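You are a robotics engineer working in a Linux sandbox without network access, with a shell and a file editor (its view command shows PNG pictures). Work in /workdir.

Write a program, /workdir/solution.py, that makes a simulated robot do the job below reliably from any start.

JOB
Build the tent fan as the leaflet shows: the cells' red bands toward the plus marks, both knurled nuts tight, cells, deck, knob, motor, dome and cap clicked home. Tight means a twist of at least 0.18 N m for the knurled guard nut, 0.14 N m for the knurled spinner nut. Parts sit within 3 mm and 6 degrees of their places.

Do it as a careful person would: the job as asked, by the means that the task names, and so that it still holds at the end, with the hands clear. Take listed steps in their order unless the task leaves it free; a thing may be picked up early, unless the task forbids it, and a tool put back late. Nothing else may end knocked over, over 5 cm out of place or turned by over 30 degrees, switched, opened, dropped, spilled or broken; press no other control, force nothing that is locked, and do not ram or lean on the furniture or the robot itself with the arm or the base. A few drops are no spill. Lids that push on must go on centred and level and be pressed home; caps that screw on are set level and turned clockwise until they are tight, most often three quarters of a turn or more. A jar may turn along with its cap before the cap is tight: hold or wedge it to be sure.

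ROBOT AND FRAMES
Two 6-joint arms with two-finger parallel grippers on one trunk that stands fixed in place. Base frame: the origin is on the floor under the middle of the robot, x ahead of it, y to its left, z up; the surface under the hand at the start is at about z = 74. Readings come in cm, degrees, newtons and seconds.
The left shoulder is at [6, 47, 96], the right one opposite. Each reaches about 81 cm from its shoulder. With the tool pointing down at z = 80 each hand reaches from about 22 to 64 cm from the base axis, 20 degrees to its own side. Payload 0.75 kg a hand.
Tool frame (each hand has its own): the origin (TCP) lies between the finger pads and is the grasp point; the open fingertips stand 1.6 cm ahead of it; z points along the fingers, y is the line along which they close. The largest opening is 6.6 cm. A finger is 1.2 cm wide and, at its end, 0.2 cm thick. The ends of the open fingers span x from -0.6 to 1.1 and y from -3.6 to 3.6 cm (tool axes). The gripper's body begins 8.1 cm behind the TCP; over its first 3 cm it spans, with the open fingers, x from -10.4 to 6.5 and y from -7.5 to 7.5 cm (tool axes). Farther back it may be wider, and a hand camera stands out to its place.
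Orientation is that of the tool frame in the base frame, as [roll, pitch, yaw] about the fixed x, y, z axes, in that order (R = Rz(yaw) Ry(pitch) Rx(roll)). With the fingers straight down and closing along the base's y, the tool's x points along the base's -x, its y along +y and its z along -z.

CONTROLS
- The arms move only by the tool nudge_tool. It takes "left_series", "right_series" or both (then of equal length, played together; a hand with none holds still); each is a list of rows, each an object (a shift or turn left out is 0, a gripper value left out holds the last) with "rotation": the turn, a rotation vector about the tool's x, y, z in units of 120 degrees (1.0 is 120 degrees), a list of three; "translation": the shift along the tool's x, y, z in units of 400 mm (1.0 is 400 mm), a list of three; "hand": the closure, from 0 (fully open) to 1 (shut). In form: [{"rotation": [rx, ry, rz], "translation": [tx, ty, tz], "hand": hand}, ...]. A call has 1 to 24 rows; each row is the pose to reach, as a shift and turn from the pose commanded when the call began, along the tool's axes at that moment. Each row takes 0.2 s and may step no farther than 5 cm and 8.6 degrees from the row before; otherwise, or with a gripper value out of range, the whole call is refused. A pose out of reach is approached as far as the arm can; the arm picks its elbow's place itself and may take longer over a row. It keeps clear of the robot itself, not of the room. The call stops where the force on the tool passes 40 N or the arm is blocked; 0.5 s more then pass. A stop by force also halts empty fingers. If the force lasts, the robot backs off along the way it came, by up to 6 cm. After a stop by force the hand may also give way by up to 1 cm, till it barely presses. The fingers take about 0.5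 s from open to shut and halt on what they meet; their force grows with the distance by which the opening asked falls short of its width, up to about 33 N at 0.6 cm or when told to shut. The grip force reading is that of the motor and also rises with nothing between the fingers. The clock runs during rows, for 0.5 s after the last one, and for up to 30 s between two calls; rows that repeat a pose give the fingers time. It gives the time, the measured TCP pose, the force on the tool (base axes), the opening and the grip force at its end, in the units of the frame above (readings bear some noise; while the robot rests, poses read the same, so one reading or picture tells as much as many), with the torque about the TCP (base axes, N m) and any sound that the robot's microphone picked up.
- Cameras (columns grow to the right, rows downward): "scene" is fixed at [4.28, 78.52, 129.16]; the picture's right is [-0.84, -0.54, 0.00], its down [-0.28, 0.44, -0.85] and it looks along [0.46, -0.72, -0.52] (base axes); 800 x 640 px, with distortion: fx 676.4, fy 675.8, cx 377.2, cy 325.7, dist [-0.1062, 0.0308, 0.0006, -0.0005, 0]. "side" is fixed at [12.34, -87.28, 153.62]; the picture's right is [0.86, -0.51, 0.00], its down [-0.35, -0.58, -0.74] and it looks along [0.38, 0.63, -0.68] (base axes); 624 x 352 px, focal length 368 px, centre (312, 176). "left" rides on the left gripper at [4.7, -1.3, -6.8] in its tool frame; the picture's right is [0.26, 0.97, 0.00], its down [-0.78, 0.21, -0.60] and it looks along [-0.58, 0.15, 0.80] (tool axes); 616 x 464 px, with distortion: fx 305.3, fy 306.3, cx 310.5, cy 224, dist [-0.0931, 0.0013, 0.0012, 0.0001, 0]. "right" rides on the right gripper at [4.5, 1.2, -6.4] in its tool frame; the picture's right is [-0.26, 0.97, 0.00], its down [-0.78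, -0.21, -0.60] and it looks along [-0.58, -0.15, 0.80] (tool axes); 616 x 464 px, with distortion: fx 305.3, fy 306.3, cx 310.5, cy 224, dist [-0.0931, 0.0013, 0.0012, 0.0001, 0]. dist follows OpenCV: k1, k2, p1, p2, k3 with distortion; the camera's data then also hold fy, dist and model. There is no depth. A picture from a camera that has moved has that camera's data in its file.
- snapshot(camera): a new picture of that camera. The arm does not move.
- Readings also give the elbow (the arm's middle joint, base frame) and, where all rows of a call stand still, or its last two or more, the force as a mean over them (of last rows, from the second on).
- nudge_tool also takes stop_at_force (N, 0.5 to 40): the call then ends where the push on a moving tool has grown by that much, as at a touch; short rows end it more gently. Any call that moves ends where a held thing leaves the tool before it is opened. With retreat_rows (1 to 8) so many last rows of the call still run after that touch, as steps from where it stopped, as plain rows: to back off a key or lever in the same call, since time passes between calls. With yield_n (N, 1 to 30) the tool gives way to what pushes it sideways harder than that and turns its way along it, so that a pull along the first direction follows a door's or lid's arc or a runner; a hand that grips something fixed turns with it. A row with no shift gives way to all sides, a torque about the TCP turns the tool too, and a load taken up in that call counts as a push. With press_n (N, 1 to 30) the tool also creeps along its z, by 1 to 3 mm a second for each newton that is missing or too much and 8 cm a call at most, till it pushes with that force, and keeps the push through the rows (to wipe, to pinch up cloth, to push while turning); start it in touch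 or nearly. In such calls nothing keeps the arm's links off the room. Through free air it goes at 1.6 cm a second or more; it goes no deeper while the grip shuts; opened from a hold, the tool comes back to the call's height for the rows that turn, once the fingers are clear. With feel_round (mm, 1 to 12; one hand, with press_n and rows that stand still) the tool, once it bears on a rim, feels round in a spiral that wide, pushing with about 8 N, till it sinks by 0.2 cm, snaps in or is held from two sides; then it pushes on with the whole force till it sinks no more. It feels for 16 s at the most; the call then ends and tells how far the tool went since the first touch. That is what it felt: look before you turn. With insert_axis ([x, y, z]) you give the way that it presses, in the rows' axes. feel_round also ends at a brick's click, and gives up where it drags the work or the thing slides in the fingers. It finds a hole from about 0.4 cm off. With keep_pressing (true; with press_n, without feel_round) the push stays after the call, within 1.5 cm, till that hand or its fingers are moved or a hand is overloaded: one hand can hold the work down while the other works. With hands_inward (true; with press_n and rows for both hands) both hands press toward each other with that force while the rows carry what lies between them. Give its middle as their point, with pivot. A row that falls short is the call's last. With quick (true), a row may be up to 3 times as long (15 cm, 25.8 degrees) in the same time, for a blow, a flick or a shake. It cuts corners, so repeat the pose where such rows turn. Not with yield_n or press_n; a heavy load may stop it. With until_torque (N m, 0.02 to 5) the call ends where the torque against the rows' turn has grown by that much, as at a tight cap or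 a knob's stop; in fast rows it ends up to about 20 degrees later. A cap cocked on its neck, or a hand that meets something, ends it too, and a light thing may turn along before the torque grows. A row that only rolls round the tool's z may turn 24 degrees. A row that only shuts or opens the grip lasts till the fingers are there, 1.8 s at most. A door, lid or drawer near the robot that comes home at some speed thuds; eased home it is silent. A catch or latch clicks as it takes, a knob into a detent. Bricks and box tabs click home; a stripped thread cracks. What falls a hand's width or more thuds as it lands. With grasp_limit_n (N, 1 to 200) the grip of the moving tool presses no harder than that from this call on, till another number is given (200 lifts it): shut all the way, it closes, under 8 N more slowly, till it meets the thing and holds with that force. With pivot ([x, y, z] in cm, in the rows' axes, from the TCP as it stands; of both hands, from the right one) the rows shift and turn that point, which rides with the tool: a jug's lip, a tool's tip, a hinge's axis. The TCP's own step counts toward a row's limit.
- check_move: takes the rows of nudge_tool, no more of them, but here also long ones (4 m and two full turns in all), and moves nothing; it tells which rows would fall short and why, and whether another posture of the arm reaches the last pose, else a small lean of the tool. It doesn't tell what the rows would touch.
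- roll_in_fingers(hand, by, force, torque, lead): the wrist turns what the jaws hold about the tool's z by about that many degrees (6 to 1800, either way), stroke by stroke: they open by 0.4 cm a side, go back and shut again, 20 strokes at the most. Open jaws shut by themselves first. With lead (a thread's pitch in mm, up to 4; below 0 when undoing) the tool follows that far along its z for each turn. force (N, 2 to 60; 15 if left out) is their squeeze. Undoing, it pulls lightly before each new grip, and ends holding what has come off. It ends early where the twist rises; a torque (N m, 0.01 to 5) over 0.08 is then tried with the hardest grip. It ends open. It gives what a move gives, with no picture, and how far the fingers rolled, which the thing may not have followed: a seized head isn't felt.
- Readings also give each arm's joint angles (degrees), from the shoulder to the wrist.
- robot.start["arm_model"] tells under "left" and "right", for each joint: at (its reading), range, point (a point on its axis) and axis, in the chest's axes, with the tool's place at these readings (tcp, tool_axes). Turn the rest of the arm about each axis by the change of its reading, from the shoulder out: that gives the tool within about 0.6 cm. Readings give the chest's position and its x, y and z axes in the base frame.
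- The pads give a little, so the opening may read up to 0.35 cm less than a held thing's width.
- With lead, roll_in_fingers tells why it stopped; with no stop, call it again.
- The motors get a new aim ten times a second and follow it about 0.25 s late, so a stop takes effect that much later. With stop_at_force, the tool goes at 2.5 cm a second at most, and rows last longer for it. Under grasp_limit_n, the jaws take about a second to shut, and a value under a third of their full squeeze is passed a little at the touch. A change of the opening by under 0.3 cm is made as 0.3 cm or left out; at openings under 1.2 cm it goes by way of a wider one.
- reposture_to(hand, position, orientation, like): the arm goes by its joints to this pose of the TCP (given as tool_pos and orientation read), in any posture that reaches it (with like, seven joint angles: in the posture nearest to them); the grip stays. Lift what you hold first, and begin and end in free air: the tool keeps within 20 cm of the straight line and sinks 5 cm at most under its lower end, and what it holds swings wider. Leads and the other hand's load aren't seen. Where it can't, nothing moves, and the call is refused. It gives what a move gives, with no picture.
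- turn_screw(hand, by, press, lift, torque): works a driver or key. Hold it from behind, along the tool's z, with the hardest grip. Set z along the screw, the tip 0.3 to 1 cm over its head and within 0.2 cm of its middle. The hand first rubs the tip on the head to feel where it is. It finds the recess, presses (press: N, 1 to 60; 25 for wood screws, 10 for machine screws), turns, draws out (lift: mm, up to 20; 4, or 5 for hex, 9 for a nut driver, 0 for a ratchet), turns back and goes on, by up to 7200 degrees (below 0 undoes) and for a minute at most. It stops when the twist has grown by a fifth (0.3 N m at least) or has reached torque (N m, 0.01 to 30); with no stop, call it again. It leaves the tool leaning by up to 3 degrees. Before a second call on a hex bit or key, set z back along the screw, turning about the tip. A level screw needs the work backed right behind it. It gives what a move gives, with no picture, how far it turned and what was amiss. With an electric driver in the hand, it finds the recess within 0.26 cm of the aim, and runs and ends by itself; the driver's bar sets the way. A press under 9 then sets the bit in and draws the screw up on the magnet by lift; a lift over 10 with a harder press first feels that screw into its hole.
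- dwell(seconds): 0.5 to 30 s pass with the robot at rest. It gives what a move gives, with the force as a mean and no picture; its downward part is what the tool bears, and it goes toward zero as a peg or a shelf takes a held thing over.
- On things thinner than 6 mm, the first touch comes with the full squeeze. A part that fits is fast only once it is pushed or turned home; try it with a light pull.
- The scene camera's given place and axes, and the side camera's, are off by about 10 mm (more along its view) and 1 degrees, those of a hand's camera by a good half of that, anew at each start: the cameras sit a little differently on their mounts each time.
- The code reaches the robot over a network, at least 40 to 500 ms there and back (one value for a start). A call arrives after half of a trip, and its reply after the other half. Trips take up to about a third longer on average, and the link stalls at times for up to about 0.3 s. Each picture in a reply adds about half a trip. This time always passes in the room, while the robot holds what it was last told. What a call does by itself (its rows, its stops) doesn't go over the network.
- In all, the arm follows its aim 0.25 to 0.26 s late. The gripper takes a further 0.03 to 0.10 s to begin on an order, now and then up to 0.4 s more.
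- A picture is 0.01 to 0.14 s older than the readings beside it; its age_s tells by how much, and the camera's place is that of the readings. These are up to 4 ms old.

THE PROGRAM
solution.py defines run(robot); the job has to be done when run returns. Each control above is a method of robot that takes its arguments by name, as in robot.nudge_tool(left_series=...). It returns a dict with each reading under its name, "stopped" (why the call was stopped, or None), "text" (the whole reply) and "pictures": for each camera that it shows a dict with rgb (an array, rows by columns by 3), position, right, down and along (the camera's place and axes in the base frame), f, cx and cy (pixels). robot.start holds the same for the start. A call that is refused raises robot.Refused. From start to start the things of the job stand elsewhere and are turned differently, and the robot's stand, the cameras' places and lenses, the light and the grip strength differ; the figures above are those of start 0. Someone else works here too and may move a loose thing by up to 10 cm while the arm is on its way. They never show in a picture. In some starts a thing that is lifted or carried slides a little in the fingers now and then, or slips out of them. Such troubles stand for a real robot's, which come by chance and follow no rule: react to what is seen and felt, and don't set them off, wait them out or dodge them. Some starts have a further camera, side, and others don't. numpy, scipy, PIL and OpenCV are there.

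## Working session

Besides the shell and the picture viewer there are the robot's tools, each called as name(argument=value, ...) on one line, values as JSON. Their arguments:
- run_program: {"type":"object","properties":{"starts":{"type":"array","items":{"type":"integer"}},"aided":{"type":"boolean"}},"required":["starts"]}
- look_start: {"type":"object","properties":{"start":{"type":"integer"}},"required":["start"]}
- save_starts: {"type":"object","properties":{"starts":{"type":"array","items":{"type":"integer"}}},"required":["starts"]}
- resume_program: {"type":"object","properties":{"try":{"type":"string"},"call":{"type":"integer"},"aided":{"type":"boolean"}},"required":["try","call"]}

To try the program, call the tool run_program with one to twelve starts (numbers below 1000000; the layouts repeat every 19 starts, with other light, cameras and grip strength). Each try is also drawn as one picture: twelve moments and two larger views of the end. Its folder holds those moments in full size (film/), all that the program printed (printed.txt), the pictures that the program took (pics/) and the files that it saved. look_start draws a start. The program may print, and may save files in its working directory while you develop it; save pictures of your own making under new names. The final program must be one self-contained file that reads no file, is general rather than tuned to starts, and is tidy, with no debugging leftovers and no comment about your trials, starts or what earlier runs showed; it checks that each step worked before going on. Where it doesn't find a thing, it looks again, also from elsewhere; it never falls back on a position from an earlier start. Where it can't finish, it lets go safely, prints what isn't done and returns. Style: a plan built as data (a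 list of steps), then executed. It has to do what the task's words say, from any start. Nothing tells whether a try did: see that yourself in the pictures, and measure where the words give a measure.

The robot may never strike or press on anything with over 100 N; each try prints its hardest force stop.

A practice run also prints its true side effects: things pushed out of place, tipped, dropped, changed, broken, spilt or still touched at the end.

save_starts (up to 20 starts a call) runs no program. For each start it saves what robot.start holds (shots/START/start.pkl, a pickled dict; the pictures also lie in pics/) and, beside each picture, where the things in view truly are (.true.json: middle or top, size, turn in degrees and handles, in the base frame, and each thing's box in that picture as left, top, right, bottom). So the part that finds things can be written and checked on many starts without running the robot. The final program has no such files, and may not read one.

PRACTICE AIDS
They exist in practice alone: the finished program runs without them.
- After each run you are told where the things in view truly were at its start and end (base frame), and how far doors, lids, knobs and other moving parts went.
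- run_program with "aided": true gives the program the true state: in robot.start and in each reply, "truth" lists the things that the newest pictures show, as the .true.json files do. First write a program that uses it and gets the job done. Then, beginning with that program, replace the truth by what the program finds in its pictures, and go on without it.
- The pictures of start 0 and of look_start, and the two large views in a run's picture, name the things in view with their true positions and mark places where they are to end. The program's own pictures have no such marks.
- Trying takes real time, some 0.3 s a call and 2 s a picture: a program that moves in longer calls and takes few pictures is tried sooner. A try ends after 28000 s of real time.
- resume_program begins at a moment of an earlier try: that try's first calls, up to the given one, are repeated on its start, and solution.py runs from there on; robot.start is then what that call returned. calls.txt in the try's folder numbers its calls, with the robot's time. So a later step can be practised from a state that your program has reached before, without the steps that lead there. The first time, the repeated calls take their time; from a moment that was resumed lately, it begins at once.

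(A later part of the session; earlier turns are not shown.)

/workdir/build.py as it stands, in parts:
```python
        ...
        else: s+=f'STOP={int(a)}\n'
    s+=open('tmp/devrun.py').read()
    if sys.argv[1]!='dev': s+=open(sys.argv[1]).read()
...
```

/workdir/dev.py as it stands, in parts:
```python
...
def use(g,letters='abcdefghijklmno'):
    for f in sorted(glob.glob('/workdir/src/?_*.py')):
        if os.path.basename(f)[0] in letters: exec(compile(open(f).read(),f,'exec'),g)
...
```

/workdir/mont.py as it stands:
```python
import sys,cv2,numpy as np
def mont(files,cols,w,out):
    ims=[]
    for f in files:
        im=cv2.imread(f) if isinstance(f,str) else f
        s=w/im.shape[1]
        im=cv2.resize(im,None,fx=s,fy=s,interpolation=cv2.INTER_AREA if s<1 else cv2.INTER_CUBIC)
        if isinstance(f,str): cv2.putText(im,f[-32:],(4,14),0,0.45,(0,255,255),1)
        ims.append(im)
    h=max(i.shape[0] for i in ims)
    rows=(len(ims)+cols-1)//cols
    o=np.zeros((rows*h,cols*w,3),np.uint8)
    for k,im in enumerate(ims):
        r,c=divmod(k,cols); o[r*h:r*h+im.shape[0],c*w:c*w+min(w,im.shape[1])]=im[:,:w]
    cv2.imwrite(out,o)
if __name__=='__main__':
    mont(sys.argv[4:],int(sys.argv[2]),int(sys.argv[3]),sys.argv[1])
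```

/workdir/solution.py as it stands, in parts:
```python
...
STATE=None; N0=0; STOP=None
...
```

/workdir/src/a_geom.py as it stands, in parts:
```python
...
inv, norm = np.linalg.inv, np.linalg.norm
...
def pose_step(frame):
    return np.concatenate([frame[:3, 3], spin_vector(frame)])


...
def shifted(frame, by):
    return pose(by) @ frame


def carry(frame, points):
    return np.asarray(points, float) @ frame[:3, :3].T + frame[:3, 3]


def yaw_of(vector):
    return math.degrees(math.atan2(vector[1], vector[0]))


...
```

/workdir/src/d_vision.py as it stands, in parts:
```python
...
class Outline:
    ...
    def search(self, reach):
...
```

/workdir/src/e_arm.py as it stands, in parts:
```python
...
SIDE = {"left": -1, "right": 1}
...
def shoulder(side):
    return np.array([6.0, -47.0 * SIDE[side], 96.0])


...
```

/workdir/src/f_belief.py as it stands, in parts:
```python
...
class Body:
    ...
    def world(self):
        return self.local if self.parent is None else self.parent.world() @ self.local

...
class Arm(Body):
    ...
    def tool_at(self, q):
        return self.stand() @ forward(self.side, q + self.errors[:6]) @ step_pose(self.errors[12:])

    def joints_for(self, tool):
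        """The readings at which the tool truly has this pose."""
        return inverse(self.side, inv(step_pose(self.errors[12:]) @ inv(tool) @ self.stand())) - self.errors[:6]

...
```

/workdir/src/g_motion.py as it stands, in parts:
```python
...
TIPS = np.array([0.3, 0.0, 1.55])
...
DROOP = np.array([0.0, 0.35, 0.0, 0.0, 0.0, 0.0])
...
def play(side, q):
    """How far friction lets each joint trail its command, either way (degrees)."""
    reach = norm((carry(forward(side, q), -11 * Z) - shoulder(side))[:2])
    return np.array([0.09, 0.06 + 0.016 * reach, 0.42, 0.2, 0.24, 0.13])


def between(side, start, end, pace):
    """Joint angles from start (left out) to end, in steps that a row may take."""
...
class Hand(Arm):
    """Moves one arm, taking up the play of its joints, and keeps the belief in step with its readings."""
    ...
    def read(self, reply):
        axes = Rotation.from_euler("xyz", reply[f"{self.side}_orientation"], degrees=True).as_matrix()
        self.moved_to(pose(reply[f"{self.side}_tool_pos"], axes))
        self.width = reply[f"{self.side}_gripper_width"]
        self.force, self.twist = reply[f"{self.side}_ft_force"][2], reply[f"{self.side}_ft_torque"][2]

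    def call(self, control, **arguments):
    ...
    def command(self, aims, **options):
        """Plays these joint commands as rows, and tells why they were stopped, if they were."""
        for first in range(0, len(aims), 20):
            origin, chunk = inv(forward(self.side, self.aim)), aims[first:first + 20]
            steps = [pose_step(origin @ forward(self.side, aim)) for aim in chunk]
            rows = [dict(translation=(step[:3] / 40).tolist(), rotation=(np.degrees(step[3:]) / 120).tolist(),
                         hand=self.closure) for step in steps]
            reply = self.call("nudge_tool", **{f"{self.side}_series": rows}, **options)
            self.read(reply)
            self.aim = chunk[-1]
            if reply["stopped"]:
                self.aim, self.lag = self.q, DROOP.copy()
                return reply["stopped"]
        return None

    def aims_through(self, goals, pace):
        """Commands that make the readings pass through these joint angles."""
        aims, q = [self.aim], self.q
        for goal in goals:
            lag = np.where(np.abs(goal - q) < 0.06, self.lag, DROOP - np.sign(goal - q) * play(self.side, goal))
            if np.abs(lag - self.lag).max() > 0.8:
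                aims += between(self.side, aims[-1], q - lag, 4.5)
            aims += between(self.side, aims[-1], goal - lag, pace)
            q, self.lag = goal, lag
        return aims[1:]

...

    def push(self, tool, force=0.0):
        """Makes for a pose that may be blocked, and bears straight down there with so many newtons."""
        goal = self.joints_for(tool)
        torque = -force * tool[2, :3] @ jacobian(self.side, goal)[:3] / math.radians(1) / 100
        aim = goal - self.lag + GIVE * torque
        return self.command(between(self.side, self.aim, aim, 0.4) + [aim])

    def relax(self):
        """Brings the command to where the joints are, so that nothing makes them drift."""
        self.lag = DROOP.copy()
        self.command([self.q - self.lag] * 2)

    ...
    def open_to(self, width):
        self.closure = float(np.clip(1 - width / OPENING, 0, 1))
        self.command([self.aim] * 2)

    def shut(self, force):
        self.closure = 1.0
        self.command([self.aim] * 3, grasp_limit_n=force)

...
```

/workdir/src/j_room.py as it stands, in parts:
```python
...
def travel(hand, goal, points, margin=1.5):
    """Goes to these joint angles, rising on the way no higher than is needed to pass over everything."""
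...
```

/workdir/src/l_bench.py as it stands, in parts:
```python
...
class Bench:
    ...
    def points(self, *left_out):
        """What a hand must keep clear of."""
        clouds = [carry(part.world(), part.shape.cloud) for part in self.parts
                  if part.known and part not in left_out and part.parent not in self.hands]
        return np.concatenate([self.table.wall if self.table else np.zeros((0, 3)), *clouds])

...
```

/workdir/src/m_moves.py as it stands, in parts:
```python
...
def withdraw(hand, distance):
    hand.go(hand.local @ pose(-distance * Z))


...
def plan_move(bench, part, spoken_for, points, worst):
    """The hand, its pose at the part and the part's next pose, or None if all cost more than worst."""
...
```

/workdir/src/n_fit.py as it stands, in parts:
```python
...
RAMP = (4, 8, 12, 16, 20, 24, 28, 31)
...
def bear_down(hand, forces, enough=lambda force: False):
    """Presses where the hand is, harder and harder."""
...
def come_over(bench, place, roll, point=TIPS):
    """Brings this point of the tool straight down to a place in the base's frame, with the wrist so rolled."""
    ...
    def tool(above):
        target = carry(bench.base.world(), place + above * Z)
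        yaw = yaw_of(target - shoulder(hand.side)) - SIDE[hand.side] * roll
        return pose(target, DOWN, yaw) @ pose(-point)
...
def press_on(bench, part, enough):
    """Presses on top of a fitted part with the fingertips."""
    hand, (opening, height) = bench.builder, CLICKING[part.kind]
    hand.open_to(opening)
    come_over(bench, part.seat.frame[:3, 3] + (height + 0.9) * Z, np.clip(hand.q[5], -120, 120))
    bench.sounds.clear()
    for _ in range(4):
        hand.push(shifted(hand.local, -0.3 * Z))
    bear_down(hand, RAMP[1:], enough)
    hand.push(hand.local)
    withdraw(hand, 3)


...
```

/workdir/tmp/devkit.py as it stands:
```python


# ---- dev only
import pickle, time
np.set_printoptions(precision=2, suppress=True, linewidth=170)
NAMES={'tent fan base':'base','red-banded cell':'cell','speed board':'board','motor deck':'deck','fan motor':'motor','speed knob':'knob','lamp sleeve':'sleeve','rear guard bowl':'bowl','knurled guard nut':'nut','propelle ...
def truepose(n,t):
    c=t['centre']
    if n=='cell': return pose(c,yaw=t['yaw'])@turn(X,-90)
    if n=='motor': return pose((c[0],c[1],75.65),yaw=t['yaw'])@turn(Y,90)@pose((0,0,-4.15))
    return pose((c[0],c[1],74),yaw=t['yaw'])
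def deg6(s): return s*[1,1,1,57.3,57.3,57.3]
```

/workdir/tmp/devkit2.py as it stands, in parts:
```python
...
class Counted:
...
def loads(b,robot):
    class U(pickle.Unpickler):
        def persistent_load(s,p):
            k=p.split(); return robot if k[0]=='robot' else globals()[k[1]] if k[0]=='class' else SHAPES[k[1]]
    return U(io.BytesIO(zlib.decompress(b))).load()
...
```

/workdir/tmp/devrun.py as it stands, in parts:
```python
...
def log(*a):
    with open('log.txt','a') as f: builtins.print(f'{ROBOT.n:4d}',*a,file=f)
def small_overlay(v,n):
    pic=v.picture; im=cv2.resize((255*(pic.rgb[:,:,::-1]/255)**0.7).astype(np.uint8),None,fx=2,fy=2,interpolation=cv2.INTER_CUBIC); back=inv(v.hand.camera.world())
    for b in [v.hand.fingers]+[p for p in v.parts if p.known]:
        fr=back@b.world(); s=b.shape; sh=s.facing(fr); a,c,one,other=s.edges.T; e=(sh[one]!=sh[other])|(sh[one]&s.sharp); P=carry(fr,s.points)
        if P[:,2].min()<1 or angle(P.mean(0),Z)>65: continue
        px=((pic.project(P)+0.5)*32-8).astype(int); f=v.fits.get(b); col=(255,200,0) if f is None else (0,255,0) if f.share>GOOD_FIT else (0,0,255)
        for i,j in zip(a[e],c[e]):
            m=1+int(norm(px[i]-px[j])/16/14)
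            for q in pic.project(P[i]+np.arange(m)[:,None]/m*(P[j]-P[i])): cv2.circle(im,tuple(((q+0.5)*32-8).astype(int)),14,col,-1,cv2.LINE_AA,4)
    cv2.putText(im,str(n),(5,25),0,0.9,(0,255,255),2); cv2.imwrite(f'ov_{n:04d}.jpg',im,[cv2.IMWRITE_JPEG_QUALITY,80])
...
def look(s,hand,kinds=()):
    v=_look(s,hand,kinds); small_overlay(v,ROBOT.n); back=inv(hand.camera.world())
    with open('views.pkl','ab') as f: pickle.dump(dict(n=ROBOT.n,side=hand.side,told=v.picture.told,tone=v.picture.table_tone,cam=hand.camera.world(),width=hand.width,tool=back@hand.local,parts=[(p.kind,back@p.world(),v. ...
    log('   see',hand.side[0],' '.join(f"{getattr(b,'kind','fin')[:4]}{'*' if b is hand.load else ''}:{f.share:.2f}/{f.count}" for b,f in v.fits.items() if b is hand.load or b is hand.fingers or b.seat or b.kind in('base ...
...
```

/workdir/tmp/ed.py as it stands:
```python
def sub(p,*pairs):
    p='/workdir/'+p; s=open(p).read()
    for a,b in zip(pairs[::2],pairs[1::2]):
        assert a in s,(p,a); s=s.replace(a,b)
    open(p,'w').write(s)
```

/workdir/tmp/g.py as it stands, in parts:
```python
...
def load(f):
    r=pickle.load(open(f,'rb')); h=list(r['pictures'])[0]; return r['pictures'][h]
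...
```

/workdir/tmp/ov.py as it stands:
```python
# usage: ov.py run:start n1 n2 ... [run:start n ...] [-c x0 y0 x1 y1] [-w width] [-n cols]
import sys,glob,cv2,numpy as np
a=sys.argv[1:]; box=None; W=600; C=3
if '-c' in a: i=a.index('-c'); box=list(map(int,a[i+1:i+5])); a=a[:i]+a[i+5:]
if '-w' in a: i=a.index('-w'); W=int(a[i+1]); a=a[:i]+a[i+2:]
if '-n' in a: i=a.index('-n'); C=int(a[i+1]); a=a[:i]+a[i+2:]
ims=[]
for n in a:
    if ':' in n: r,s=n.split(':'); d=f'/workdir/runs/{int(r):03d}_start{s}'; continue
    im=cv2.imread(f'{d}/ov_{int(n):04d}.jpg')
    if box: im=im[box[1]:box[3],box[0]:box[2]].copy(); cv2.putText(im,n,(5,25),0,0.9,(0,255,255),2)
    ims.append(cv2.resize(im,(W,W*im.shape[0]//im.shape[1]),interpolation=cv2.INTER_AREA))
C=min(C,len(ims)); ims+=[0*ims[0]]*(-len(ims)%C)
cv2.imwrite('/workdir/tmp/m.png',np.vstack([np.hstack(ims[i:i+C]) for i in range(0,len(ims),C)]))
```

View /workdir/tmp/m.png

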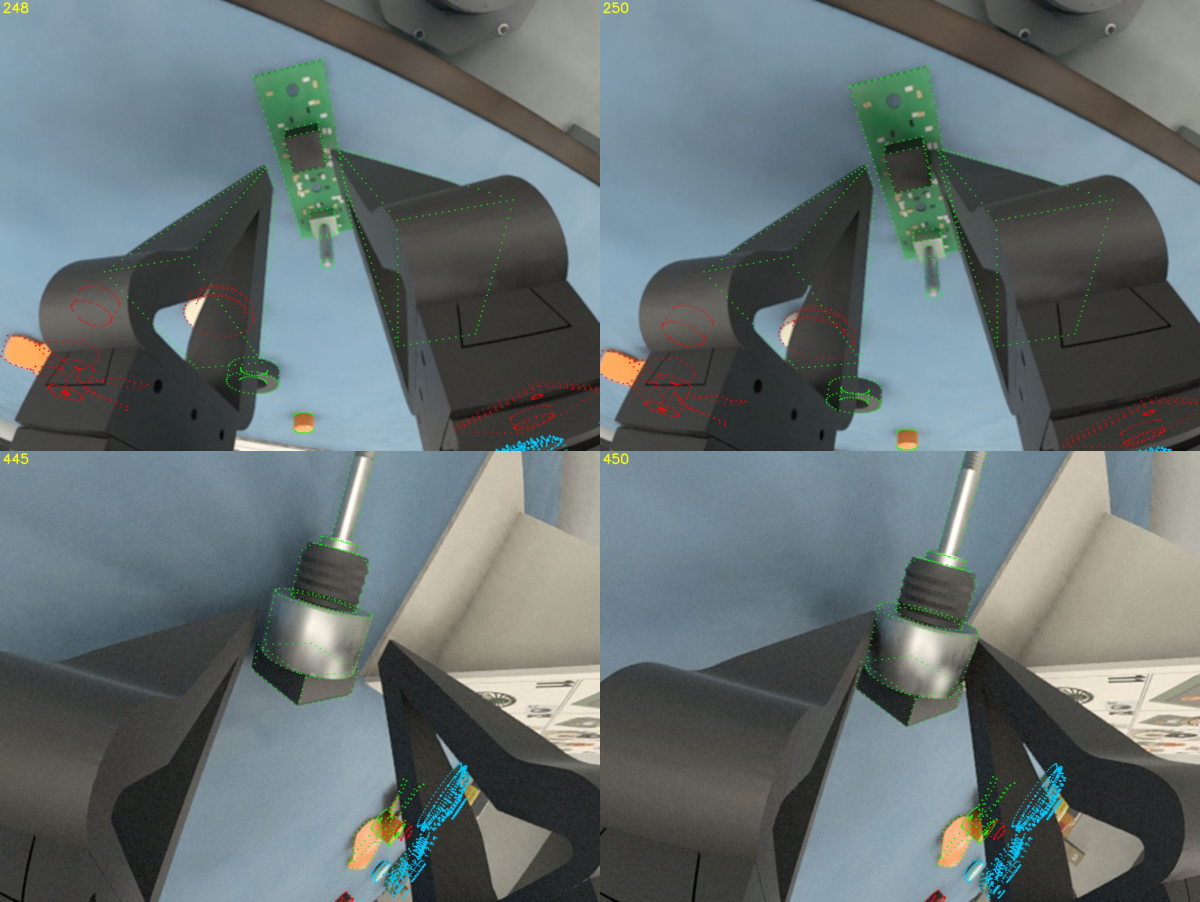

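```bash
cd /workdir && sed -n '449,456p' runs/041_start9/calls.txt; ls runs/041_start9/film; ls runs/041_start9/pics | awk -F_ '$1>455 && $1<475' | grep png | tr '\n' ' '; cat > tmp/st.py <<'E'
# load a checkpoint offline
from dev import *
use(globals()); exec(open('/workdir/tmp/devkit.py').read()); exec(open('/workdir/tmp/devkit2.py').read().split('def checkpoint')[0])
import glob
def state(run,step):
    f=glob.glob(f'/workdir/runs/{run}/state_*_{step}.bin')[0]; return loads(open(f,'rb').read(),None)[0]
def views(run):
    out=[]; f=open(f'/workdir/runs/{run}/views.pkl','rb')
    while True:
        try: out.append(pickle.load(f))
        except EOFError: return out
E
cat > tmp/t1.py <<'E'
from st import *
B=state('041_start9',10); print('front edge',[ (y,int(np.argmax(B.table.inset[y+90]>0))) for y in (-40,0,10,16,40)])
for v in views('041_start0'):
    if v['n'] in (246,248,250,270):
        T=v['cam']@v['tool']; b=[v['cam']@p[1] for p in v['parts'] if p[0]=='board'][0]; print(v['n'],carry(T,TIPS),b[:3,3],carry(inv(b)@T,TIPS),(inv(b)@T)[:3,2])
B=state('041_start0',7)
for h in B.hands: print(h.errors.round(2),pose_step(inv(h.mount)@h.camera.local).round(2))
E
./py tmp/t1.py
```

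```text
449 585.9 s nudge_tool
450 586.0 s snapshot
451 591.5 s nudge_tool
452 596.3 s nudge_tool
453 601.4 s nudge_tool
454 602.4 s nudge_tool
455 604.0 s nudge_tool
456 605.7 s nudge_tool
00_0s.png
01_38s.png
02_77s.png
03_118s.png
04_169s.png
05_236s.png
06_332s.png
07_458s.png
08_634s.png
09_745s.png
10_877s.png
11_1004s.png
459_right.png 461_right.png 463_right.png front edge [(-40, 28), (0, 28), (10, 28), (16, 28), (40, 28)]
246 [ 30.93 -26.88  80.29] [ 31.77 -26.27  73.99] [-1.03 -0.03  6.3 ] [-0.  0. -1.]
248 [ 30.93 -26.84  76.72] [ 31.79 -26.25  73.98] [-1.04  0.    2.74] [ 0.  0. -1.]
250 [ 31.   -26.93  75.18] [ 31.8  -26.25  73.98] [-1.05 -0.1   1.2 ] [-0.   -0.01 -1.  ]
270 [ 30.64 -26.91  75.23] [ 31.68 -26.28  73.98] [-1.21  0.08  1.24] [-0.01  0.   -1.  ]
[-0.12  0.28  0.08  0.63  0.47 -0.75 -0.06 -0.05  0.06 -0.   -0.    0.    0.01 -0.01  0.01  0.    0.   -0.  ] [ 0.08  0.62  0.5   0.   -0.    0.  ]
[ 0.83 -0.28 -0.66 -2.86  1.78  1.76  0.1  -0.02  0.64 -0.    0.01  0.   -0.   -0.   -0.    0.   -0.    0.  ] [-0.37  0.2  -1.14 -0.    0.02 -0.03]
```

```bash
cd /workdir && cat > tmp/t1.py <<'E'
from st import *
B=state('041_start9',10); m=next(p for p in B.parts if p.kind=='motor')
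v=[v for v in views('041_start9') if v['n']==437][0]; m.local=[v['cam']@p[1] for p in v['parts'] if p[0]=='motor'][0]
hand,tool,frame=plan_move(B,m,(),B.points(m),90); print(hand.side,hand.joints_for(tool).round(),frame[:3,3])
hand.load=m; m.local=inv(tool)@m.world(); m.parent=hand; hand.q=hand.joints_for(shifted(tool,2.5*Z)); hand.local=hand.tool_at(hand.q); hand.width=3.2
def follow(goals,pace):
    q=hand.q; n=0
    for g in goals:
        for p in between(hand.side,q,g,pace):
            n+=1
            if n%4==0 or p is g: print(n,carry(hand.tool_at(p)@m.local,m.shape.middle).round(1),p.round())
        q=g
    print(n)
hand.follow=follow
travel(hand,hand.joints_for(shifted(frame,2.5*Z)@inv(m.local)),B.points())
E
./py tmp/t1.py
```

```text
left [ 35.  62.  56. -46.  27. 108.] [35.94  9.67 75.63]
4 [67.5 13.3 84.7] [ 36.  52.  57. -34.  36.  91.]
8 [65.  13.6 82.6] [ 36.  51.  58. -26.  42.  73.]
12 [62.  13.4 80.8] [ 36.  51.  59. -18.  48.  54.]
16 [58.4 12.8 79.3] [ 36.  50.  60. -10.  55.  36.]
20 [54.5 11.9 78.4] [37. 50. 61. -2. 61. 17.]
24 [50.3 10.7 78.1] [37. 50. 61.  6. 67. -2.]
28 [45.9  9.3 78.7] [ 37.  49.  62.  14.  73. -20.]
32 [41.7  8.  80. ] [ 37.  49.  63.  21.  80. -39.]
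36 [37.6  6.9 82.2] [ 38.  48.  64.  29.  86. -57.]
40 [34.   6.  85.1] [ 38.  48.  65.  37.  92. -76.]
43
```

```bash
cd /workdir && L=runs/041_start6/log.txt; grep -B9 -A22 "TROUBLE fit cell 4" $L | sed 's/ \(base\|boar\|cell\|knob\):0.00\/0//g' | cut -c1-150; grep "=====" $L | awk '{printf "%s:%s ",$3,$1}'
```

```text
 166   push 0 z 78.55 lag 0.29 F 11.9 
 167   push 8 z 78.55 lag 0.10 F 17.8 
 168   push 12 z 78.54 lag 0.09 F 24.0 
 169   push 16 z 78.55 lag 0.11 F 25.5 
 170   push 20 z 78.55 lag 0.10 F 26.7 
 171   push 24 z 78.56 lag 0.11 F 29.0 
 172   push 28 z 78.55 lag 0.09 F 35.1 
 173   push 0 z 78.55 lag -0.00 F 9.0 
 175    see r fin:0.70/103 base:0.88/262 cell:0.86/100 cell:0.77/139 
 175 TROUBLE fit cell 4 the cell does not sit in its place
 175 recover 
 179 locate base
 182    see r fin:0.84/259 base:0.87/394 cell:0.75/61 
 182 locate cell
 184    see r fin:0.90/258 base:0.86/336 cell:0.84/69 cell:0.77/63 
 184 pick cell right at [ 44.53 -53.67  76.14] tilt 12 q [-16.  28. 111.  17.  43. -17.]
 187    see r fin:0.81/215 base:0.89/412 cell:0.75/107 
 189    see r fin:0.78/215 base:0.89/381 cell:0.79/117 
 191    see r fin:0.77/219 base:0.89/322 cell:0.71/127 
 194   shut 25 w 1.75
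 196    see r fin:0.80/175 cell*:0.85/150 base:0.90/324 cell:0.79/123 
 198    see r fin:0.86/166 cell*:0.84/152 base:0.89/374 cell:0.83/107 
 198   hover None off [ 0.01 -0.    4.41] tilt 0.4 F 0.8 w 1.75 []
 200    see r fin:0.83/170 cell*:0.82/154 base:0.88/372 cell:0.81/112 
 202    see r fin:0.79/168 cell*:0.84/140 base:0.88/344 cell:0.77/112 
 204   line_up True off [-0.03 -0.02  1.6 ] tilt 0.5 F 1.3 w 1.75 []
 205   push 0 z 77.55 lag -0.07 F 1.3 
 206   push 0 z 77.46 lag 0.09 F 5.4 
 207   push 0 z 77.13 lag 0.01 F 3.5 
 208   push 0 z 77.01 lag 0.14 F 8.1 
 209   push 0 z 76.71 lag 0.29 F 11.0 
 210   push 0 z 76.48 lag 0.31 F 13.5 
0:0 1:18 2:18 3:44 4:89 5:216 6:258 7:320 8:355 9:423 10:460 11:768 12:831 13:892 14:927 15:1032 16:1073 17:1106 18:1188 19:1225 20:1303 
```

```bash
cd /workdir && for s in 6 3 12 14; do echo S$s; sed -n '/===== 10/,/===== 11/p' runs/041_start$s/log.txt | grep -E "line_up|sink|press|TROUBLE|pick|settle" | cut -c1-110 | awk 'NR<9 || /TROUBLE|pick|press|settle/'; done
```

```text
S6
 464 pick motor left at [37.17 24.95 75.64] tilt 43 q [ 27.  27. 140. 149.  32.  28.]
 492 pick motor right at [34.08 -9.93 78.15] tilt 0 q [ 53.  39.  90.  -1.  54. -13.]
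 513   line_up False off [-0.04  0.13  1.27] tilt 0.1 F 1.2 w 3.15 []
 523   line_up False off [-0.1  -0.07  1.56] tilt 1.3 F 1.4 w 3.15 []
 533   line_up True off [-0.04 -0.11  1.37] tilt 0.2 F 1.2 w 3.15 []
 538   sink False off [-0.08 -0.1   0.97] tilt 0.7 F 15.7 w 3.15 []
 548   line_up True off [ 0.08 -0.07  1.4 ] tilt 0.4 F 1.3 w 3.15 []
 554   sink False off [-0.16 -0.01  0.87] tilt 0.3 F 17.8 w 3.15 []
 588 TROUBLE fit the motor the motor does not go in
 604 pick motor right at [ 44.11 -35.92  78.15] tilt 0 q [ 16.  29. 109.  -1.  44.  10.]
 707 TROUBLE fit the motor the motor does not go in
 723 pick motor right at [ 43.82 -35.92  78.15] tilt 0 q [ 17.  29. 109.  -1.  44.  -9.]
 764   press None off [-0.03 -0.05 -0.09] tilt 0.7 F 20.9 w 3.15 ['snap']
 768   settle motor [ 0.02  0.04 -0.16] tilt 1.5
S3
 406 pick motor left at [41.85 31.99 78.15] tilt 0 q [ 22.  28. 111.   3.  41.  -1.]
 426   line_up True off [-0.01 -0.02  1.38] tilt 0.3 F 1.3 w 3.19 []
 432   sink False off [ 0.   -0.06  0.67] tilt 0.3 F 15.5 w 3.19 []
 442   line_up False off [-0.03 -0.12  1.61] tilt 0.4 F 1.9 w 3.19 []
 452   line_up True off [-0.04 -0.05  1.38] tilt 0.1 F 1.1 w 3.19 []
 459   sink True off [-0.05  0.    0.23] tilt 0.2 F 2.7 w 3.19 []
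 464   press None off [-0.05 -0.08 -0.13] tilt 0.6 F 20.2 w 3.19 ['snap']
 468   settle motor [-0.02  0.03 -0.16] tilt 2.0
S12
 398 pick motor left at [54.25 27.61 75.61] tilt 0 q [22. 44. 81.  1. 56. -9.]
 422 pick motor left at [56.44 21.74 75.52] tilt 37 q [ 19.  45.  87.  54.  28. -62.]
 447 pick motor left at [43.99 24.1  78.15] tilt 0 q [31. 35. 97.  1. 48. 14.]
 467   line_up True off [ 0.03 -0.07  1.41] tilt 0.2 F 0.2 w 3.15 []
 475   sink True off [ 0.05  0.   -0.03] tilt 0.2 F 8.2 w 3.15 []
 479   press None off [ 0.09 -0.04 -0.15] tilt 0.4 F 21.5 w 3.15 ['snap']
 483   settle motor [ 0.03  0.11 -0.18] tilt 2.6
S14
 463 pick motor left at [52.25 37.96 78.15] tilt 0 q [10. 40. 87.  4. 54. 12.]
 483   line_up True off [0.07 0.01 1.45] tilt 0.1 F 2.0 w 3.17 []
 488   sink True off [-0.07 -0.04  0.27] tilt 0.2 F 1.5 w 3.17 []
 492   press None off [-0.01 -0.05 -0.07] tilt 0.1 F 20.4 w 3.17 ['snap']
 496   settle motor [-0.08 -0.13 -0.11] tilt 1.3
```

```bash
cd /workdir && L=runs/041_start6/log.txt; F='s/ \(base\|boar\|cell\|knob\|slee\|deck\|moto\|nut\|bowl\):0.00\/0//g'; sed -n '/^ 110 /,/^ 166 /p' $L | sed "$F" | grep -v "see r fin" | cut -c1-120 | awk '{printf "%s;", $0}' | tr -s ' ' | cut -c1-1800; echo; echo; grep -B5 -A3 "TROUBLE tighten" $L | sed "$F" | cut -c1-170; sed -n '/===== 20/,$p' $L | sed "$F" | cut -c1-140 | awk '{printf "%s;", $0}' | tr -s ' ' | cut -c1-1800; ./py tmp/ov.py 41:6 $(grep " see " $L | awk '$1>112 && $1<176 {print $1}' | tail -4) -w 600 -n 2
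```

```text
 110 push 0 z 75.84 lag 0.01 F 3.0 ; 112 locate cell; 116 pick cell right at [32.12 -2.1 74.91] tilt 0 q [ 60. 49. 71. -1. 62. -65.]; 126 shut 25 w 1.75; 131 hover None off [0.44 0.38 4.08] tilt 0.7 F -3.0 w 1.75 ['snap']; 137 line_up True off [ 0.04 -0.02 1.63] tilt 0.3 F 1.9 w 1.75 []; 138 push 0 z 77.62 lag 0.09 F 2.0 ; 139 push 0 z 77.50 lag 0.22 F 4.6 ; 140 push 0 z 77.21 lag 0.18 F 6.6 ; 141 push 0 z 77.16 lag 0.38 F 9.8 ; 142 push 4 z 77.00 lag -0.06 F 5.4 ; 142 sink True off [-0.03 -0.51 0.77] tilt 0.9 F 5.4 w 1.75 []; 143 push 4 z 76.91 lag 0.01 F 11.1 ; 144 push 8 z 76.90 lag 0.09 F 18.2 ; 145 push 12 z 76.90 lag 0.10 F 20.5 ; 146 push 16 z 76.90 lag 0.10 F 24.7 ; 147 push 20 z 76.88 lag 0.08 F 26.5 ; 148 push 24 z 76.83 lag 0.04 F 26.9 ; 149 push 28 z 76.52 lag -0.20 F 26.7 ; 150 push 31 z 76.34 lag -0.08 F 34.3 ; 150 press None off [-0.03 -0.7 0.11] tilt 1.4 F 34.3 w 1.65 []; 151 push 0 z 76.33 lag -0.01 F 13.5 ; 153 press_on cell; 162 come_over [ 0.06 -0.11 0.02] q6 -24; 163 push 0 z 78.64 lag 0.05 F 2.8 ; 164 push 0 z 78.59 lag 0.25 F 8.8 ; 165 push 0 z 78.56 lag 0.27 F 11.9 ; 166 push 0 z 78.55 lag 0.29 F 11.9 ;


 949   come_over [ 0.06 -0.31  0.12] q6 -155
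 950   shut 12 w 4.05
 952   roll 300 q6 144 T 0.05 F -0.3 w 4.03 
 954   roll -300 q6 -155 T -0.02 F -1.0 w 5.22 
 955    see r fin:0.85/234 deck:0.78/154 bowl:0.16/261 moto:0.69/101 slee:0.61/23 nut:0.66/124 knob:0.17/44 board!7.2 cell!2.3 knob!8.9
 955 TROUBLE tighten the guard nut the base is not where it was
 955 recover 
 958 locate base
 961    see r fin:0.85/255 deck:0.77/115 bowl:0.90/485 moto:0.87/33 nut:0.92/56 board!7.6 cell!2.6 knob!9.4
1303 ===== 20 press everything home 2208 s;1303 press_on cap;1306 see r fin:0.75/96 deck:0.84/17 dome:0.83/248 bowl:0.76/95 prop:0.78/134 cap:0.86/88 spin:0.00/0 knob:0.03/12 board!7.1 cell!2.4 knob;1308 see r fin:0.75/102 deck:0.91/20 dome:0.82/261 bowl:0.75/87 prop:0.76/132 cap:0.89/93 spin:0.00/0 board!7.1 cell!2.4 knob!8.8;1311 come_over [-0.05 -0.15 0.11] q6 -9;1312 push 0 z 90.94 lag -0.00 F 3.3 ;1313 push 0 z 90.66 lag 0.02 F 1.8 ;1314 push 0 z 90.35 lag -0.01 F 1.5 ;1315 push 0 z 90.31 lag 0.26 F 11.9 ;1316 push 8 z 90.29 lag 0.08 F 17.2 ;1317 push 12 z 90.29 lag 0.10 F 19.5 ;1318 ## nudge_tool heard: snap;1318 push 16 z 90.25 lag 0.06 F 23.8 ;1319 push 20 z 90.25 lag 0.10 F 28.8 ;1320 push 24 z 90.23 lag 0.08 F 35.6 ;1321 ## nudge_tool heard: pop;1321 push 0 z 90.28 lag 0.05 F 9.1 ;1322 TROUBLE press everything home a catch does not stay shut;1322 recover ;1325 locate base;1328 see r fin:0.87/252 deck:0.87/37 dome:0.85/324 bowl:0.78/141 prop:0.80/190 cap:0.90/78 spin:0.00/0 board!7.1 cell!2.4 knob!8.8;1328 press_on cap;1332 see r fin:0.75/98 deck:0.88/21 dome:0.84/249 bowl:0.76/99 prop:0.78/168 cap:0.89/84 spin:0.00/0 board!7.1 cell!2.4 knob!8.8;1334 see r fin:0.78/105 deck:0.91/20 dome:0.84/261 bowl:0.71/97 prop:0.77/193 cap:0.91/90 spin:0.00/0 board!7.1 cell!2.4 knob!8.8;1337 come_over [0. 0. 0.04] q6 26;1338 push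 0 z 90.89 lag 0.01 F 2.4 ;1339 push 0 z 90.37 lag -0.22 F 1.7 ;1340 push 0 z 90.30 lag 0.23 F 11.5 ;1341 push 0 z 90.33 lag 0.34 F 11.7 ;1342 push 8 z 90.35 lag 0.12 F 16.0 ;1343 push 12 z 90.35 lag 0.10 F 18.9 ;1344 push 16 z 90.27 lag 0.01 F 30.7 ;1345 push 20 z 90.24 lag 0.08 F 34.5 ;1346 push 0 z 90.30 lag 0.06 F 10.1 ;1348 real 2295 s;
```

View /workdir/tmp/m.png

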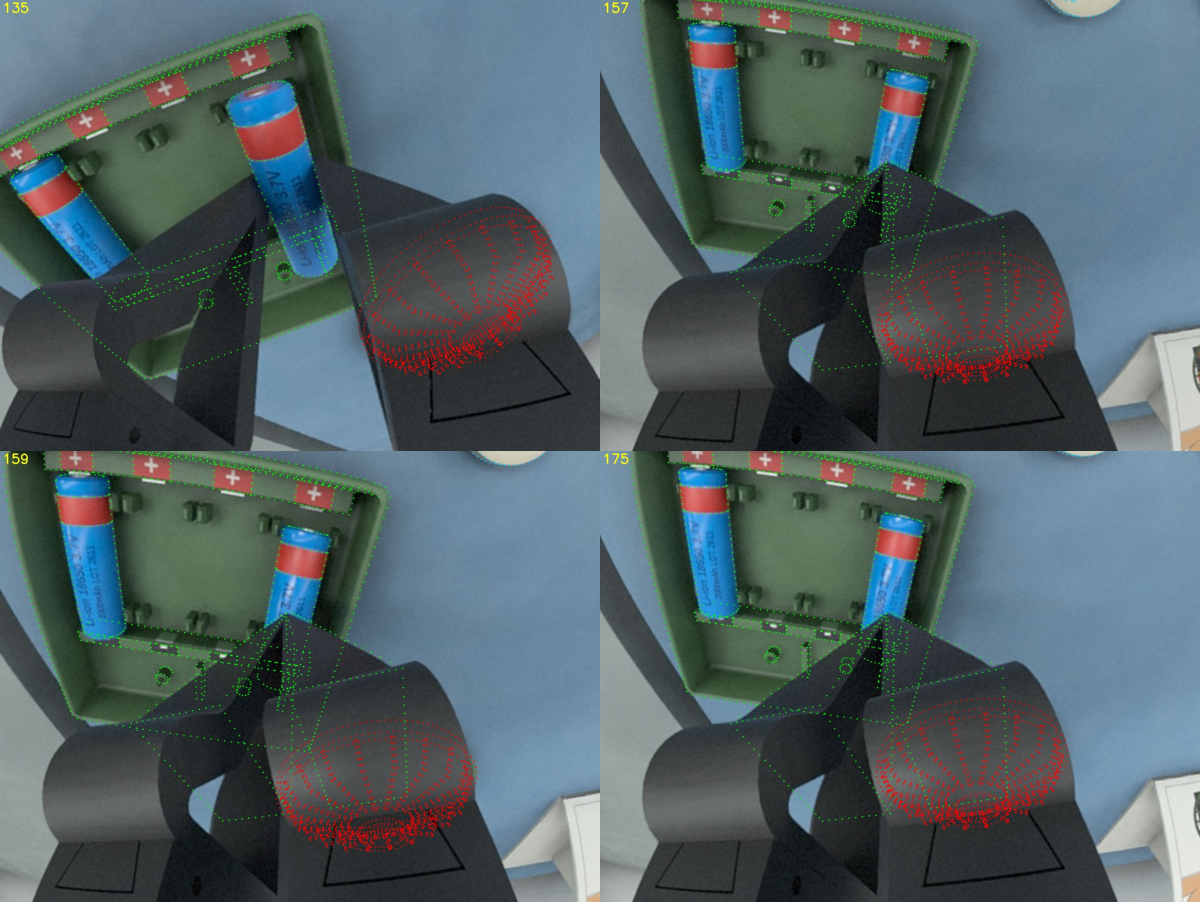

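```bash
cd /workdir && cat > tmp/ins.py <<'E'
# insertion statistics: per part, attempts as L (not lined up), S (did not sink), + (sank), with drift
import sys,re,glob,collections,numpy as np
R=collections.defaultdict(list)
for d in sorted(sum((glob.glob(f'/workdir/runs/{int(r):03d}_start*') for r in sys.argv[1:]),[])):
    for l in open(d+'/log.txt'):
        if '=====' in l: name=re.sub(r' \d+ s$','',l.split(' ',1)[1].split('===== ')[1].strip()).split(' ',1)[1].replace('fit ','').replace('the ',''); name='cell' if 'cell' in name else name; R[name].append('')
        m=re.search(r'(line_up|sink|press) (\w+) off \[(.*?)\].* F ([-\d.]+)',l)
        if m:
            o=np.array(m[3].split(),float)
            if m[1]=='line_up': a=o; R[name][-1]+='' if m[2]=='True' else 'L'
            elif m[1]=='sink': R[name][-1]+=('+' if m[2]=='True' else 'S')+'%.0f'%(100*np.linalg.norm((o-a)[:2]))
            else: R[name][-1]+='/%.0fN'%float(m[4])
        if 'press_on' in l: R[name][-1]+='P'
        if 'pop' in l and '##' in l: R[name][-1]+='p'
        if 'TROUBLE' in l: R[name][-1]+='!'
for k,v in R.items():
    if any(v): print(k+':',' '.join(x for x in v if x))
E
./py tmp/ins.py 41; sed -n '/===== 14/,/===== 15/p;/===== 17/,/===== 18/p' runs/041_start6/log.txt | grep -E "roll (300|4|2)|come_over|heard" | sed 's/stopped in.*//' | cut -c1-70 | awk '{printf "%s;", $0}' | tr -s ' '
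```

```text
cell: LLL+15/13N L+9/11N +13/12N +15/14N L+19/18N +16/21N +9/9N +30/17N +4/16N +17/12N +4/13N +21/15N +13/7N +4/18N +11/18N +5/16N L+9/10N +49/34NP!+14/11N +13/16N +17/16N +25/12N +17/15N +12/14N L+7/15N
speed board: !!!!! +13/12N +31/5N L+14/9N +17/9N +14/15N
deck: +14/19N !+17/15N +21/20N +14/20N +3/19N
knob: L+9/20N L+21/17N L+5/36NP +17/18N L+22/14N
motor: +7/22N +15/20N S4L+5/20N LLS4S25S8S9!S10S9S10S24S26S13!L+5/21N !!!!!
sleeve: !+20/12N L+13/14N +22/11N +4/15N
guard bowl: +26/10N +10/9N +14/9N +30/10N
guard nut: p+17/16N +10/11N p+20/12N +9/15N
tighten guard nut: p!!!!!! !!!!p !!!!p p!
propeller: +22/15N
spinner nut: +29/13N
dome: +18/29N
cap: +7/36NPp
press everything home: Pp!P
 936 come_over [ 0.03 0.02 -0.01] q6 -155; 939 ## nudge_tool heard: pop; 939 roll 300 q6 144 T 0.0 F 0.7 w 4.08 ; 949 come_over [ 0.06 -0.31 0.12] q6 -155; 952 roll 300 q6 144 T 0.05 F -0.3 w 4.03 ; 969 come_over [ 0.01 -0.02 0. ] q6 -155; 972 roll 300 q6 144 T 0.08 F -0.9 w 4.01 ; 978 roll 300 q6 144 T 0.08 F 0.2 w 4.01 ; 984 roll 300 q6 144 T -0.04 F 0.0 w 4.01 ; 990 roll 300 q6 144 T 0.08 F 0.6 w 4.01 ;1000 come_over [ 0.07 -0.11 0.04] q6 -155;1003 roll 300 q6 144 T 0.03 F -1.9 w 4.01 ;1009 roll 300 q6 5 T -0.16 F -0.4 w 4.05 ;1018 come_over [ 0.02 0.06 -0.05] q6 -25;1020 roll 2 q6 -23 T -0.03 F -0.8 w 5.22 ;1021 roll 2 q6 -22 T -0.06 F -0.2 w 5.22 ;1022 roll 2 q6 -20 T -0.02 F -0.8 w 5.22 ;1028 roll 4 q6 -17 T 0.13 F 10.0 w 4.05 ;1029 roll 4 q6 -15 T 0.47 F 7.5 w 4.05 ;1116 come_over [-0.09 0.05 0.03] q6 -155;1119 roll 300 q6 145 T -0.01 F -1.4 w 2.43 ;1125 roll 300 q6 144 T -0.04 F -0.2 w 2.47 ;1131 roll 300 q6 144 T 0.05 F 0.6 w 2.51 ;1141 come_over [-0.06 0.04 -0.04] q6 -155;1144 roll 300 q6 144 T 0.05 F -1.5 w 2.53 ;1150 roll 300 q6 144 T 0.08 F -0.5 w 2.43 ;1156 roll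 300 q6 144 T 0.0 F -0.2 w 2.47 ;1162 roll 300 q6 143 T 0.03 F -0.1 w 2.53 ;1168 roll 300 q6 -57 T -0.01 F 1.7 w 2.38 ;1177 come_over [-0.05 0.02 0.01] q6 -25;1179 roll 2 q6 -23 T -0.06 F 0.2 w 3.67 ;1180 roll 2 q6 -21 T -0.01 F -0.9 w 3.67 ;1181 roll 2 q6 -19 T -0.04 F -1.3 w 3.67 ;1185 roll 4 q6 -16 T 0.26 F 7.5 w 2.39 ;
```

```bash
cd /workdir && awk '/=====/{printf "\n[%s] ",$3} /## .*heard/{n=$1; sub(/.*heard: /,""); snd=$0; getline; printf "%s %s <%s %s %s F%s>; ", n, snd, $2,$3,$5,$9} /press_on/{printf "PRESS_ON; "}' runs/041_start6/log.txt | tail -11; echo; sed -n '/===== 19/,/===== 20/p' runs/041_start6/log.txt | grep -E "push|sink|press|line_up|come_over" | cut -c1-90 | awk '{printf "%s;", $0}' | tr -s ' '; grep -h "heard" runs/0[23]*/printed.txt | sed 's/.*heard/heard/' | sort | uniq -c | sort -rn | head
```

```text
[10] 764 snap <push 12 80.15 F20.9>; 
[11] 
[12] 
[13] 
[14] 939 pop <roll 300 144 F0.7>; 
[15] 
[16] 
[17] 
[18] 1219 snap <push 12 88.66 F19.2>; 1220 snap <push 16 88.58 F23.2>; 
[19] PRESS_ON; 1299 pop <push 0 90.41 F11.9>; 1300 snap <push 8 90.30 F14.7>; 
[20] PRESS_ON; 1318 snap <push 16 90.25 F23.8>; 1321 pop <push 0 90.28 F9.1>; PRESS_ON; 
1245 push 0 z 76.28 lag 0.22 F 7.9 ;1246 push 0 z 76.27 lag -0.01 F 3.8 ;1271 line_up True off [-0.06 -0.04 1.02] tilt 0.1 F 2.3 w 4.05 [];1272 push 0 z 90.13 lag 0.05 F 2.7 ;1273 push 0 z 89.82 lag -0.01 F 2.3 ;1274 push 0 z 89.60 lag 0.02 F 2.6 ;1275 push 0 z 89.53 lag 0.19 F 10.3 ;1276 push 0 z 89.52 lag 0.43 F 12.6 ;1277 push 4 z 89.52 lag 0.10 F 15.4 ;1277 sink True off [-0.07 0.03 0.18] tilt 0.5 F 15.4 w 4.05 [];1278 push 4 z 89.52 lag 0.10 F 15.1 ;1279 push 8 z 89.52 lag 0.10 F 17.0 ;1280 push 12 z 89.52 lag 0.10 F 18.7 ;1281 push 16 z 89.52 lag 0.10 F 22.9 ;1282 push 20 z 89.51 lag 0.09 F 28.1 ;1283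 push 24 z 89.51 lag 0.10 F 32.3 ;1284 push 28 z 89.50 lag 0.09 F 36.0 ;1284 press None off [-0.08 0.04 0.16] tilt 0.9 F 36.0 w 4.05 [];1285 push 0 z 89.52 lag 0.02 F 8.7 ;1287 press_on cap;1295 come_over [ 0.03 -0.05 -0.03] q6 -4;1296 push 0 z 90.78 lag -0.02 F 2.7 ;1297 push 0 z 90.50 lag 0.02 F 3.1 ;1298 push 0 z 90.42 lag 0.22 F 7.0 ;1299 push 0 z 90.41 lag 0.28 F 11.9 ;1300 push 8 z 90.30 lag -0.01 F 14.7 ;1301 push 0 z 90.31 lag 0.01 F 8.4 ;1303 ===== 20 press everything home 2208 s;     10 heard: pop']
      9 heard: snap']
      6 heard: snap
      2 heard: pop
      1 heard: thud, thud
      1 heard: snap, pop']
      1 heard: pop'] bas z75.5 y19.0 pro z83.5 y-136.0 spi z85.5 y117.0 nut z81.3 y85.0
      1 heard: pop', 'fingers rolled: 189.0', 'strokes: 3', 'stopped: it has come off its thread and is still held']
```

```bash
cd /workdir && cat > tmp/e.py <<'E'
from ed import sub
sub('src/g_motion.py',
"""            if reply["stopped"]:
                self.aim, self.lag = self.q, DROOP.copy()
                return reply["stopped"]
""","""            if reply["stopped"] or np.abs(self.aim - self.q).max() > 12:
                self.aim, self.lag = self.q, DROOP.copy()
                return reply["stopped"] or "it fell short"
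""",
"""    def aims_through(self, goals, pace):
""","""    def lag_after(self, step):
        \"\"\"How far the joints trail their commands once they have made this step.\"\"\"
        return np.where(np.abs(step) < 0.06, self.lag, DROOP - np.sign(step) * play(self.side, self.q + step))

    def aims_through(self, goals, pace):
""",
"""    def push(self, tool, force=0.0):
""","""    def lower(self, by):
        \"\"\"Lowers the command, whether or not the tool can follow; the elbow is braced against what it may meet.\"\"\"
        step = self.joints_for(shifted(self.local, -by * Z)) - self.q
        lag = self.lag_after(step)
        lag[2] = -0.8 * play(self.side, self.q)[2]
        aim, self.lag = self.aim + step + self.lag - lag, lag
        return self.command([aim] * 2)

    def push(self, tool, force=0.0):
""")
sub('src/n_fit.py',
"yaw = yaw_of(target - shoulder(hand.side)) - SIDE[hand.side] * roll","yaw = yaw_of(target - shoulder(hand.side)) - roll",
"np.clip(hand.q[5], -120, 120))","np.clip(SIDE[hand.side] * hand.q[5], -120, 120))")
sub('tmp/devrun.py',"def small_overlay(v,n):","""_read=Hand.read
def read(h,reply):
    _read(h,reply)
    if ROBOT and hasattr(h,'aim'):
        with open('detail.txt','a') as f: builtins.print(ROBOT.n,'%.1f'%reply['t'],h.side[0],'tips',carry(h.local,TIPS),'q',h.q,'F',reply[h.side+'_ft_force'],'T',reply[h.side+'_ft_torque'],'w',h.width,file=f)
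Hand.read=read
np.set_printoptions(linewidth=300)
def small_overlay(v,n):""")
E
./py tmp/e.py; cat > tmp/x1.py <<'E'
def tru(B,*kinds):
    B.look(B.builder); T=ROBOT.truth
    return ' '.join(f"{NAMES[t['name']]} {np.array(t['centre']).round(2)}" for t in T if NAMES.get(t['name']) in kinds)
def run(robot):
    global ROBOT
    ROBOT=robot=Counted(robot,N0); B,i=loads(base64.b64decode(STATE),robot); h=B.builder
    def heard(): s=list(B.sounds); B.sounds.clear(); return s
    heard(); log('X truth keys',robot.start['truth'][0] if robot.start.get('truth') else None)
    def grip():
        h.open_to(2.0); come_over(B,10.0*Z,0); h.relax(); h.shut(200); log('X grip',h.width,heard(),tru(B,'motor','base'))
    def side(sign):
        a=h.aim.copy()
        for k in range(1,12):
            b=a.copy(); b[0]+=sign*0.12*k; h.command([b]*2); s=heard()
            if s: break
        log('X side',k,'moved %.2f'%((h.q[0]-a[0])*0.75),s,ROBOT.last['left_ft_force'],tru(B,'motor','base')); h.command([a]*3); log('X back',heard(),tru(B,'motor','base'))
    def press(top=31):
        out=[]
        def en(f):
            out.append((f,h.force,round(h.local[2,3],2),heard())); return f>=top
        bear_down(h,RAMP,en); h.push(h.local); log('X press',out,'release',heard(),tru(B,'motor','base'))
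    def pull(n=4):
        z=h.local; out=[]
        for k in range(1,n+1): h.push(shifted(z,0.2*k*Z),-3); out.append((round(h.local[2,3]-z[2,3],2),h.force,heard()))
        log('X pull',out,tru(B,'motor','base','deck')); h.push(z); h.push(shifted(z,-0.15*Z)); h.push(h.local); log('X down',heard(),tru(B,'motor','base','deck'))
    grip(); pull(); press(20)
    side(1); pull(); press(); pull()
    grip(); side(-1); press(); side(1); press(); side(-1); press()
    grip(); side(1); h.call('dwell',seconds=30); press(); pull()
    h.open_to(2); withdraw(h,4)
E
./py build.py tmp/x1.py runs/041_start14/state_0614_14.bin
```

```text
UNUSED lower
UNUSED misplaced
LONG 1092 125
LONG 1117 129
LONG 1182 125
LONG 1569 128
LONG 1571 128
```

resume_program(try="041_start14", call=614, aided=true)

```text
start 14: the program crashed; ended at 1003 s after 155 calls; force stops 0; side effects: tf nut is still touched; picture: runs/042_start14/film.png
truly, at the start (base frame, cm): tent fan base middle [48.2, 6.4, 75.5], turned -62.0 degrees; speed board middle [36.0, -15.5, 75.6], turned -141.0 degrees; lamp sleeve middle [41.6, 38.3, 75.4], turned 11.0 degrees; rear guard bowl middle [60.7, 46.8, 75.9], turned 102.0 degrees; propeller middle [49.0, -11.5, 75.2], turned -9.0 degrees; red-banded cell middle [31.0, 45.1, 74.9], turned -20.0 degrees; red-banded cell middle [34.5, 34.4, 74.9], turned -177.0 degrees; red-banded cell middle [29.5, -4.6, 74.9], turned -175.0 degrees; red-banded cell middle [28.6, 15.7, 74.9], turned 153.0 degrees; motor deck middle [47.5, 25.1, 74.9], turned -7.0 degrees; speed knob middle [35.7, -6.5, 74.7], turned 42.0 degrees; fan motor middle [40.5, 49.6, 75.6], turned -101.0 degrees; knurled guard nut middle [30.1, 7.8, 74.6], turned -32.0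 degrees; knurled spinner nut middle [27.1, -11.6, 74.8], turned -43.0 degrees; domed guard middle [45.8, -39.3, 76.1], turned -107.0 degrees; hub cap middle [32.0, -26.9, 74.7], turned 80.0 degrees
truly, at the end (base frame, cm): tent fan base middle [45.1, 58.4, 79.4], turned 12.0 degrees; speed board middle [47.2, 54.4, 80.7], turned 10.0 degrees; lamp sleeve middle [45.0, 58.4, 82.7], turned 36.0 degrees; rear guard bowl middle [45.0, 58.4, 86.2], turned 118.0 degrees; propeller middle [49.0, -11.5, 75.2], turned -9.0 degrees; red-banded cell middle [40.6, 59.4, 79.4], turned 12.0 degrees; red-banded cell middle [48.8, 61.1, 79.4], turned 12.0 degrees; red-banded cell middle [46.1, 60.5, 79.4], turned 12.0 degrees; red-banded cell middle [43.4, 60.0, 79.4], turned 12.0 degrees; motor deck middle [45.1, 58.4, 81.4], turned 12.0 degrees; speed knob middle [50.1, 54.9, 82.1], turned -180.0 degrees; fan motor middle [45.1, 58.4, 85.4], turned -79.0 degrees; knurled guard nut middle [45.1, 58.4, 85.8], turned 33.0 degrees; knurled spinner nut middle [27.1, -11.6, 74.8], turned -43.0 degrees; domed guard middle [45.8, -39.3, 76.1], turned -107.0 degrees; hub cap middle [32.0, -26.9, 74.7], turned 80.0 degrees
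Traceback (most recent call last):
  File "solution.py", line 2130, in run
    grip(); side(1); h.call('dwell',seconds=30); press(); pull()
    ~~~~^^
  File "solution.py", line 2111, in grip
    h.open_to(2.0); come_over(B,10.0*Z,0); h.relax(); h.shut(200); log('X grip',h.width,heard(),tru(B,'motor','base'))
                    ~~~~~~~~~^^^^^^^^^^^^
  File "solution.py", line 2060, in g
    r=f(*a,**k); log(' ',name,tell(r,*a,**k)); return r
  File "solution.py", line 1698, in come_over
    see_work(bench)
    ~~~~~~~~^^^^^^^
  File "solution.py", line 1670, in see_work
    raise Trouble("the base is not where it was")
<run_path>.Trouble: the base is not where it was
```

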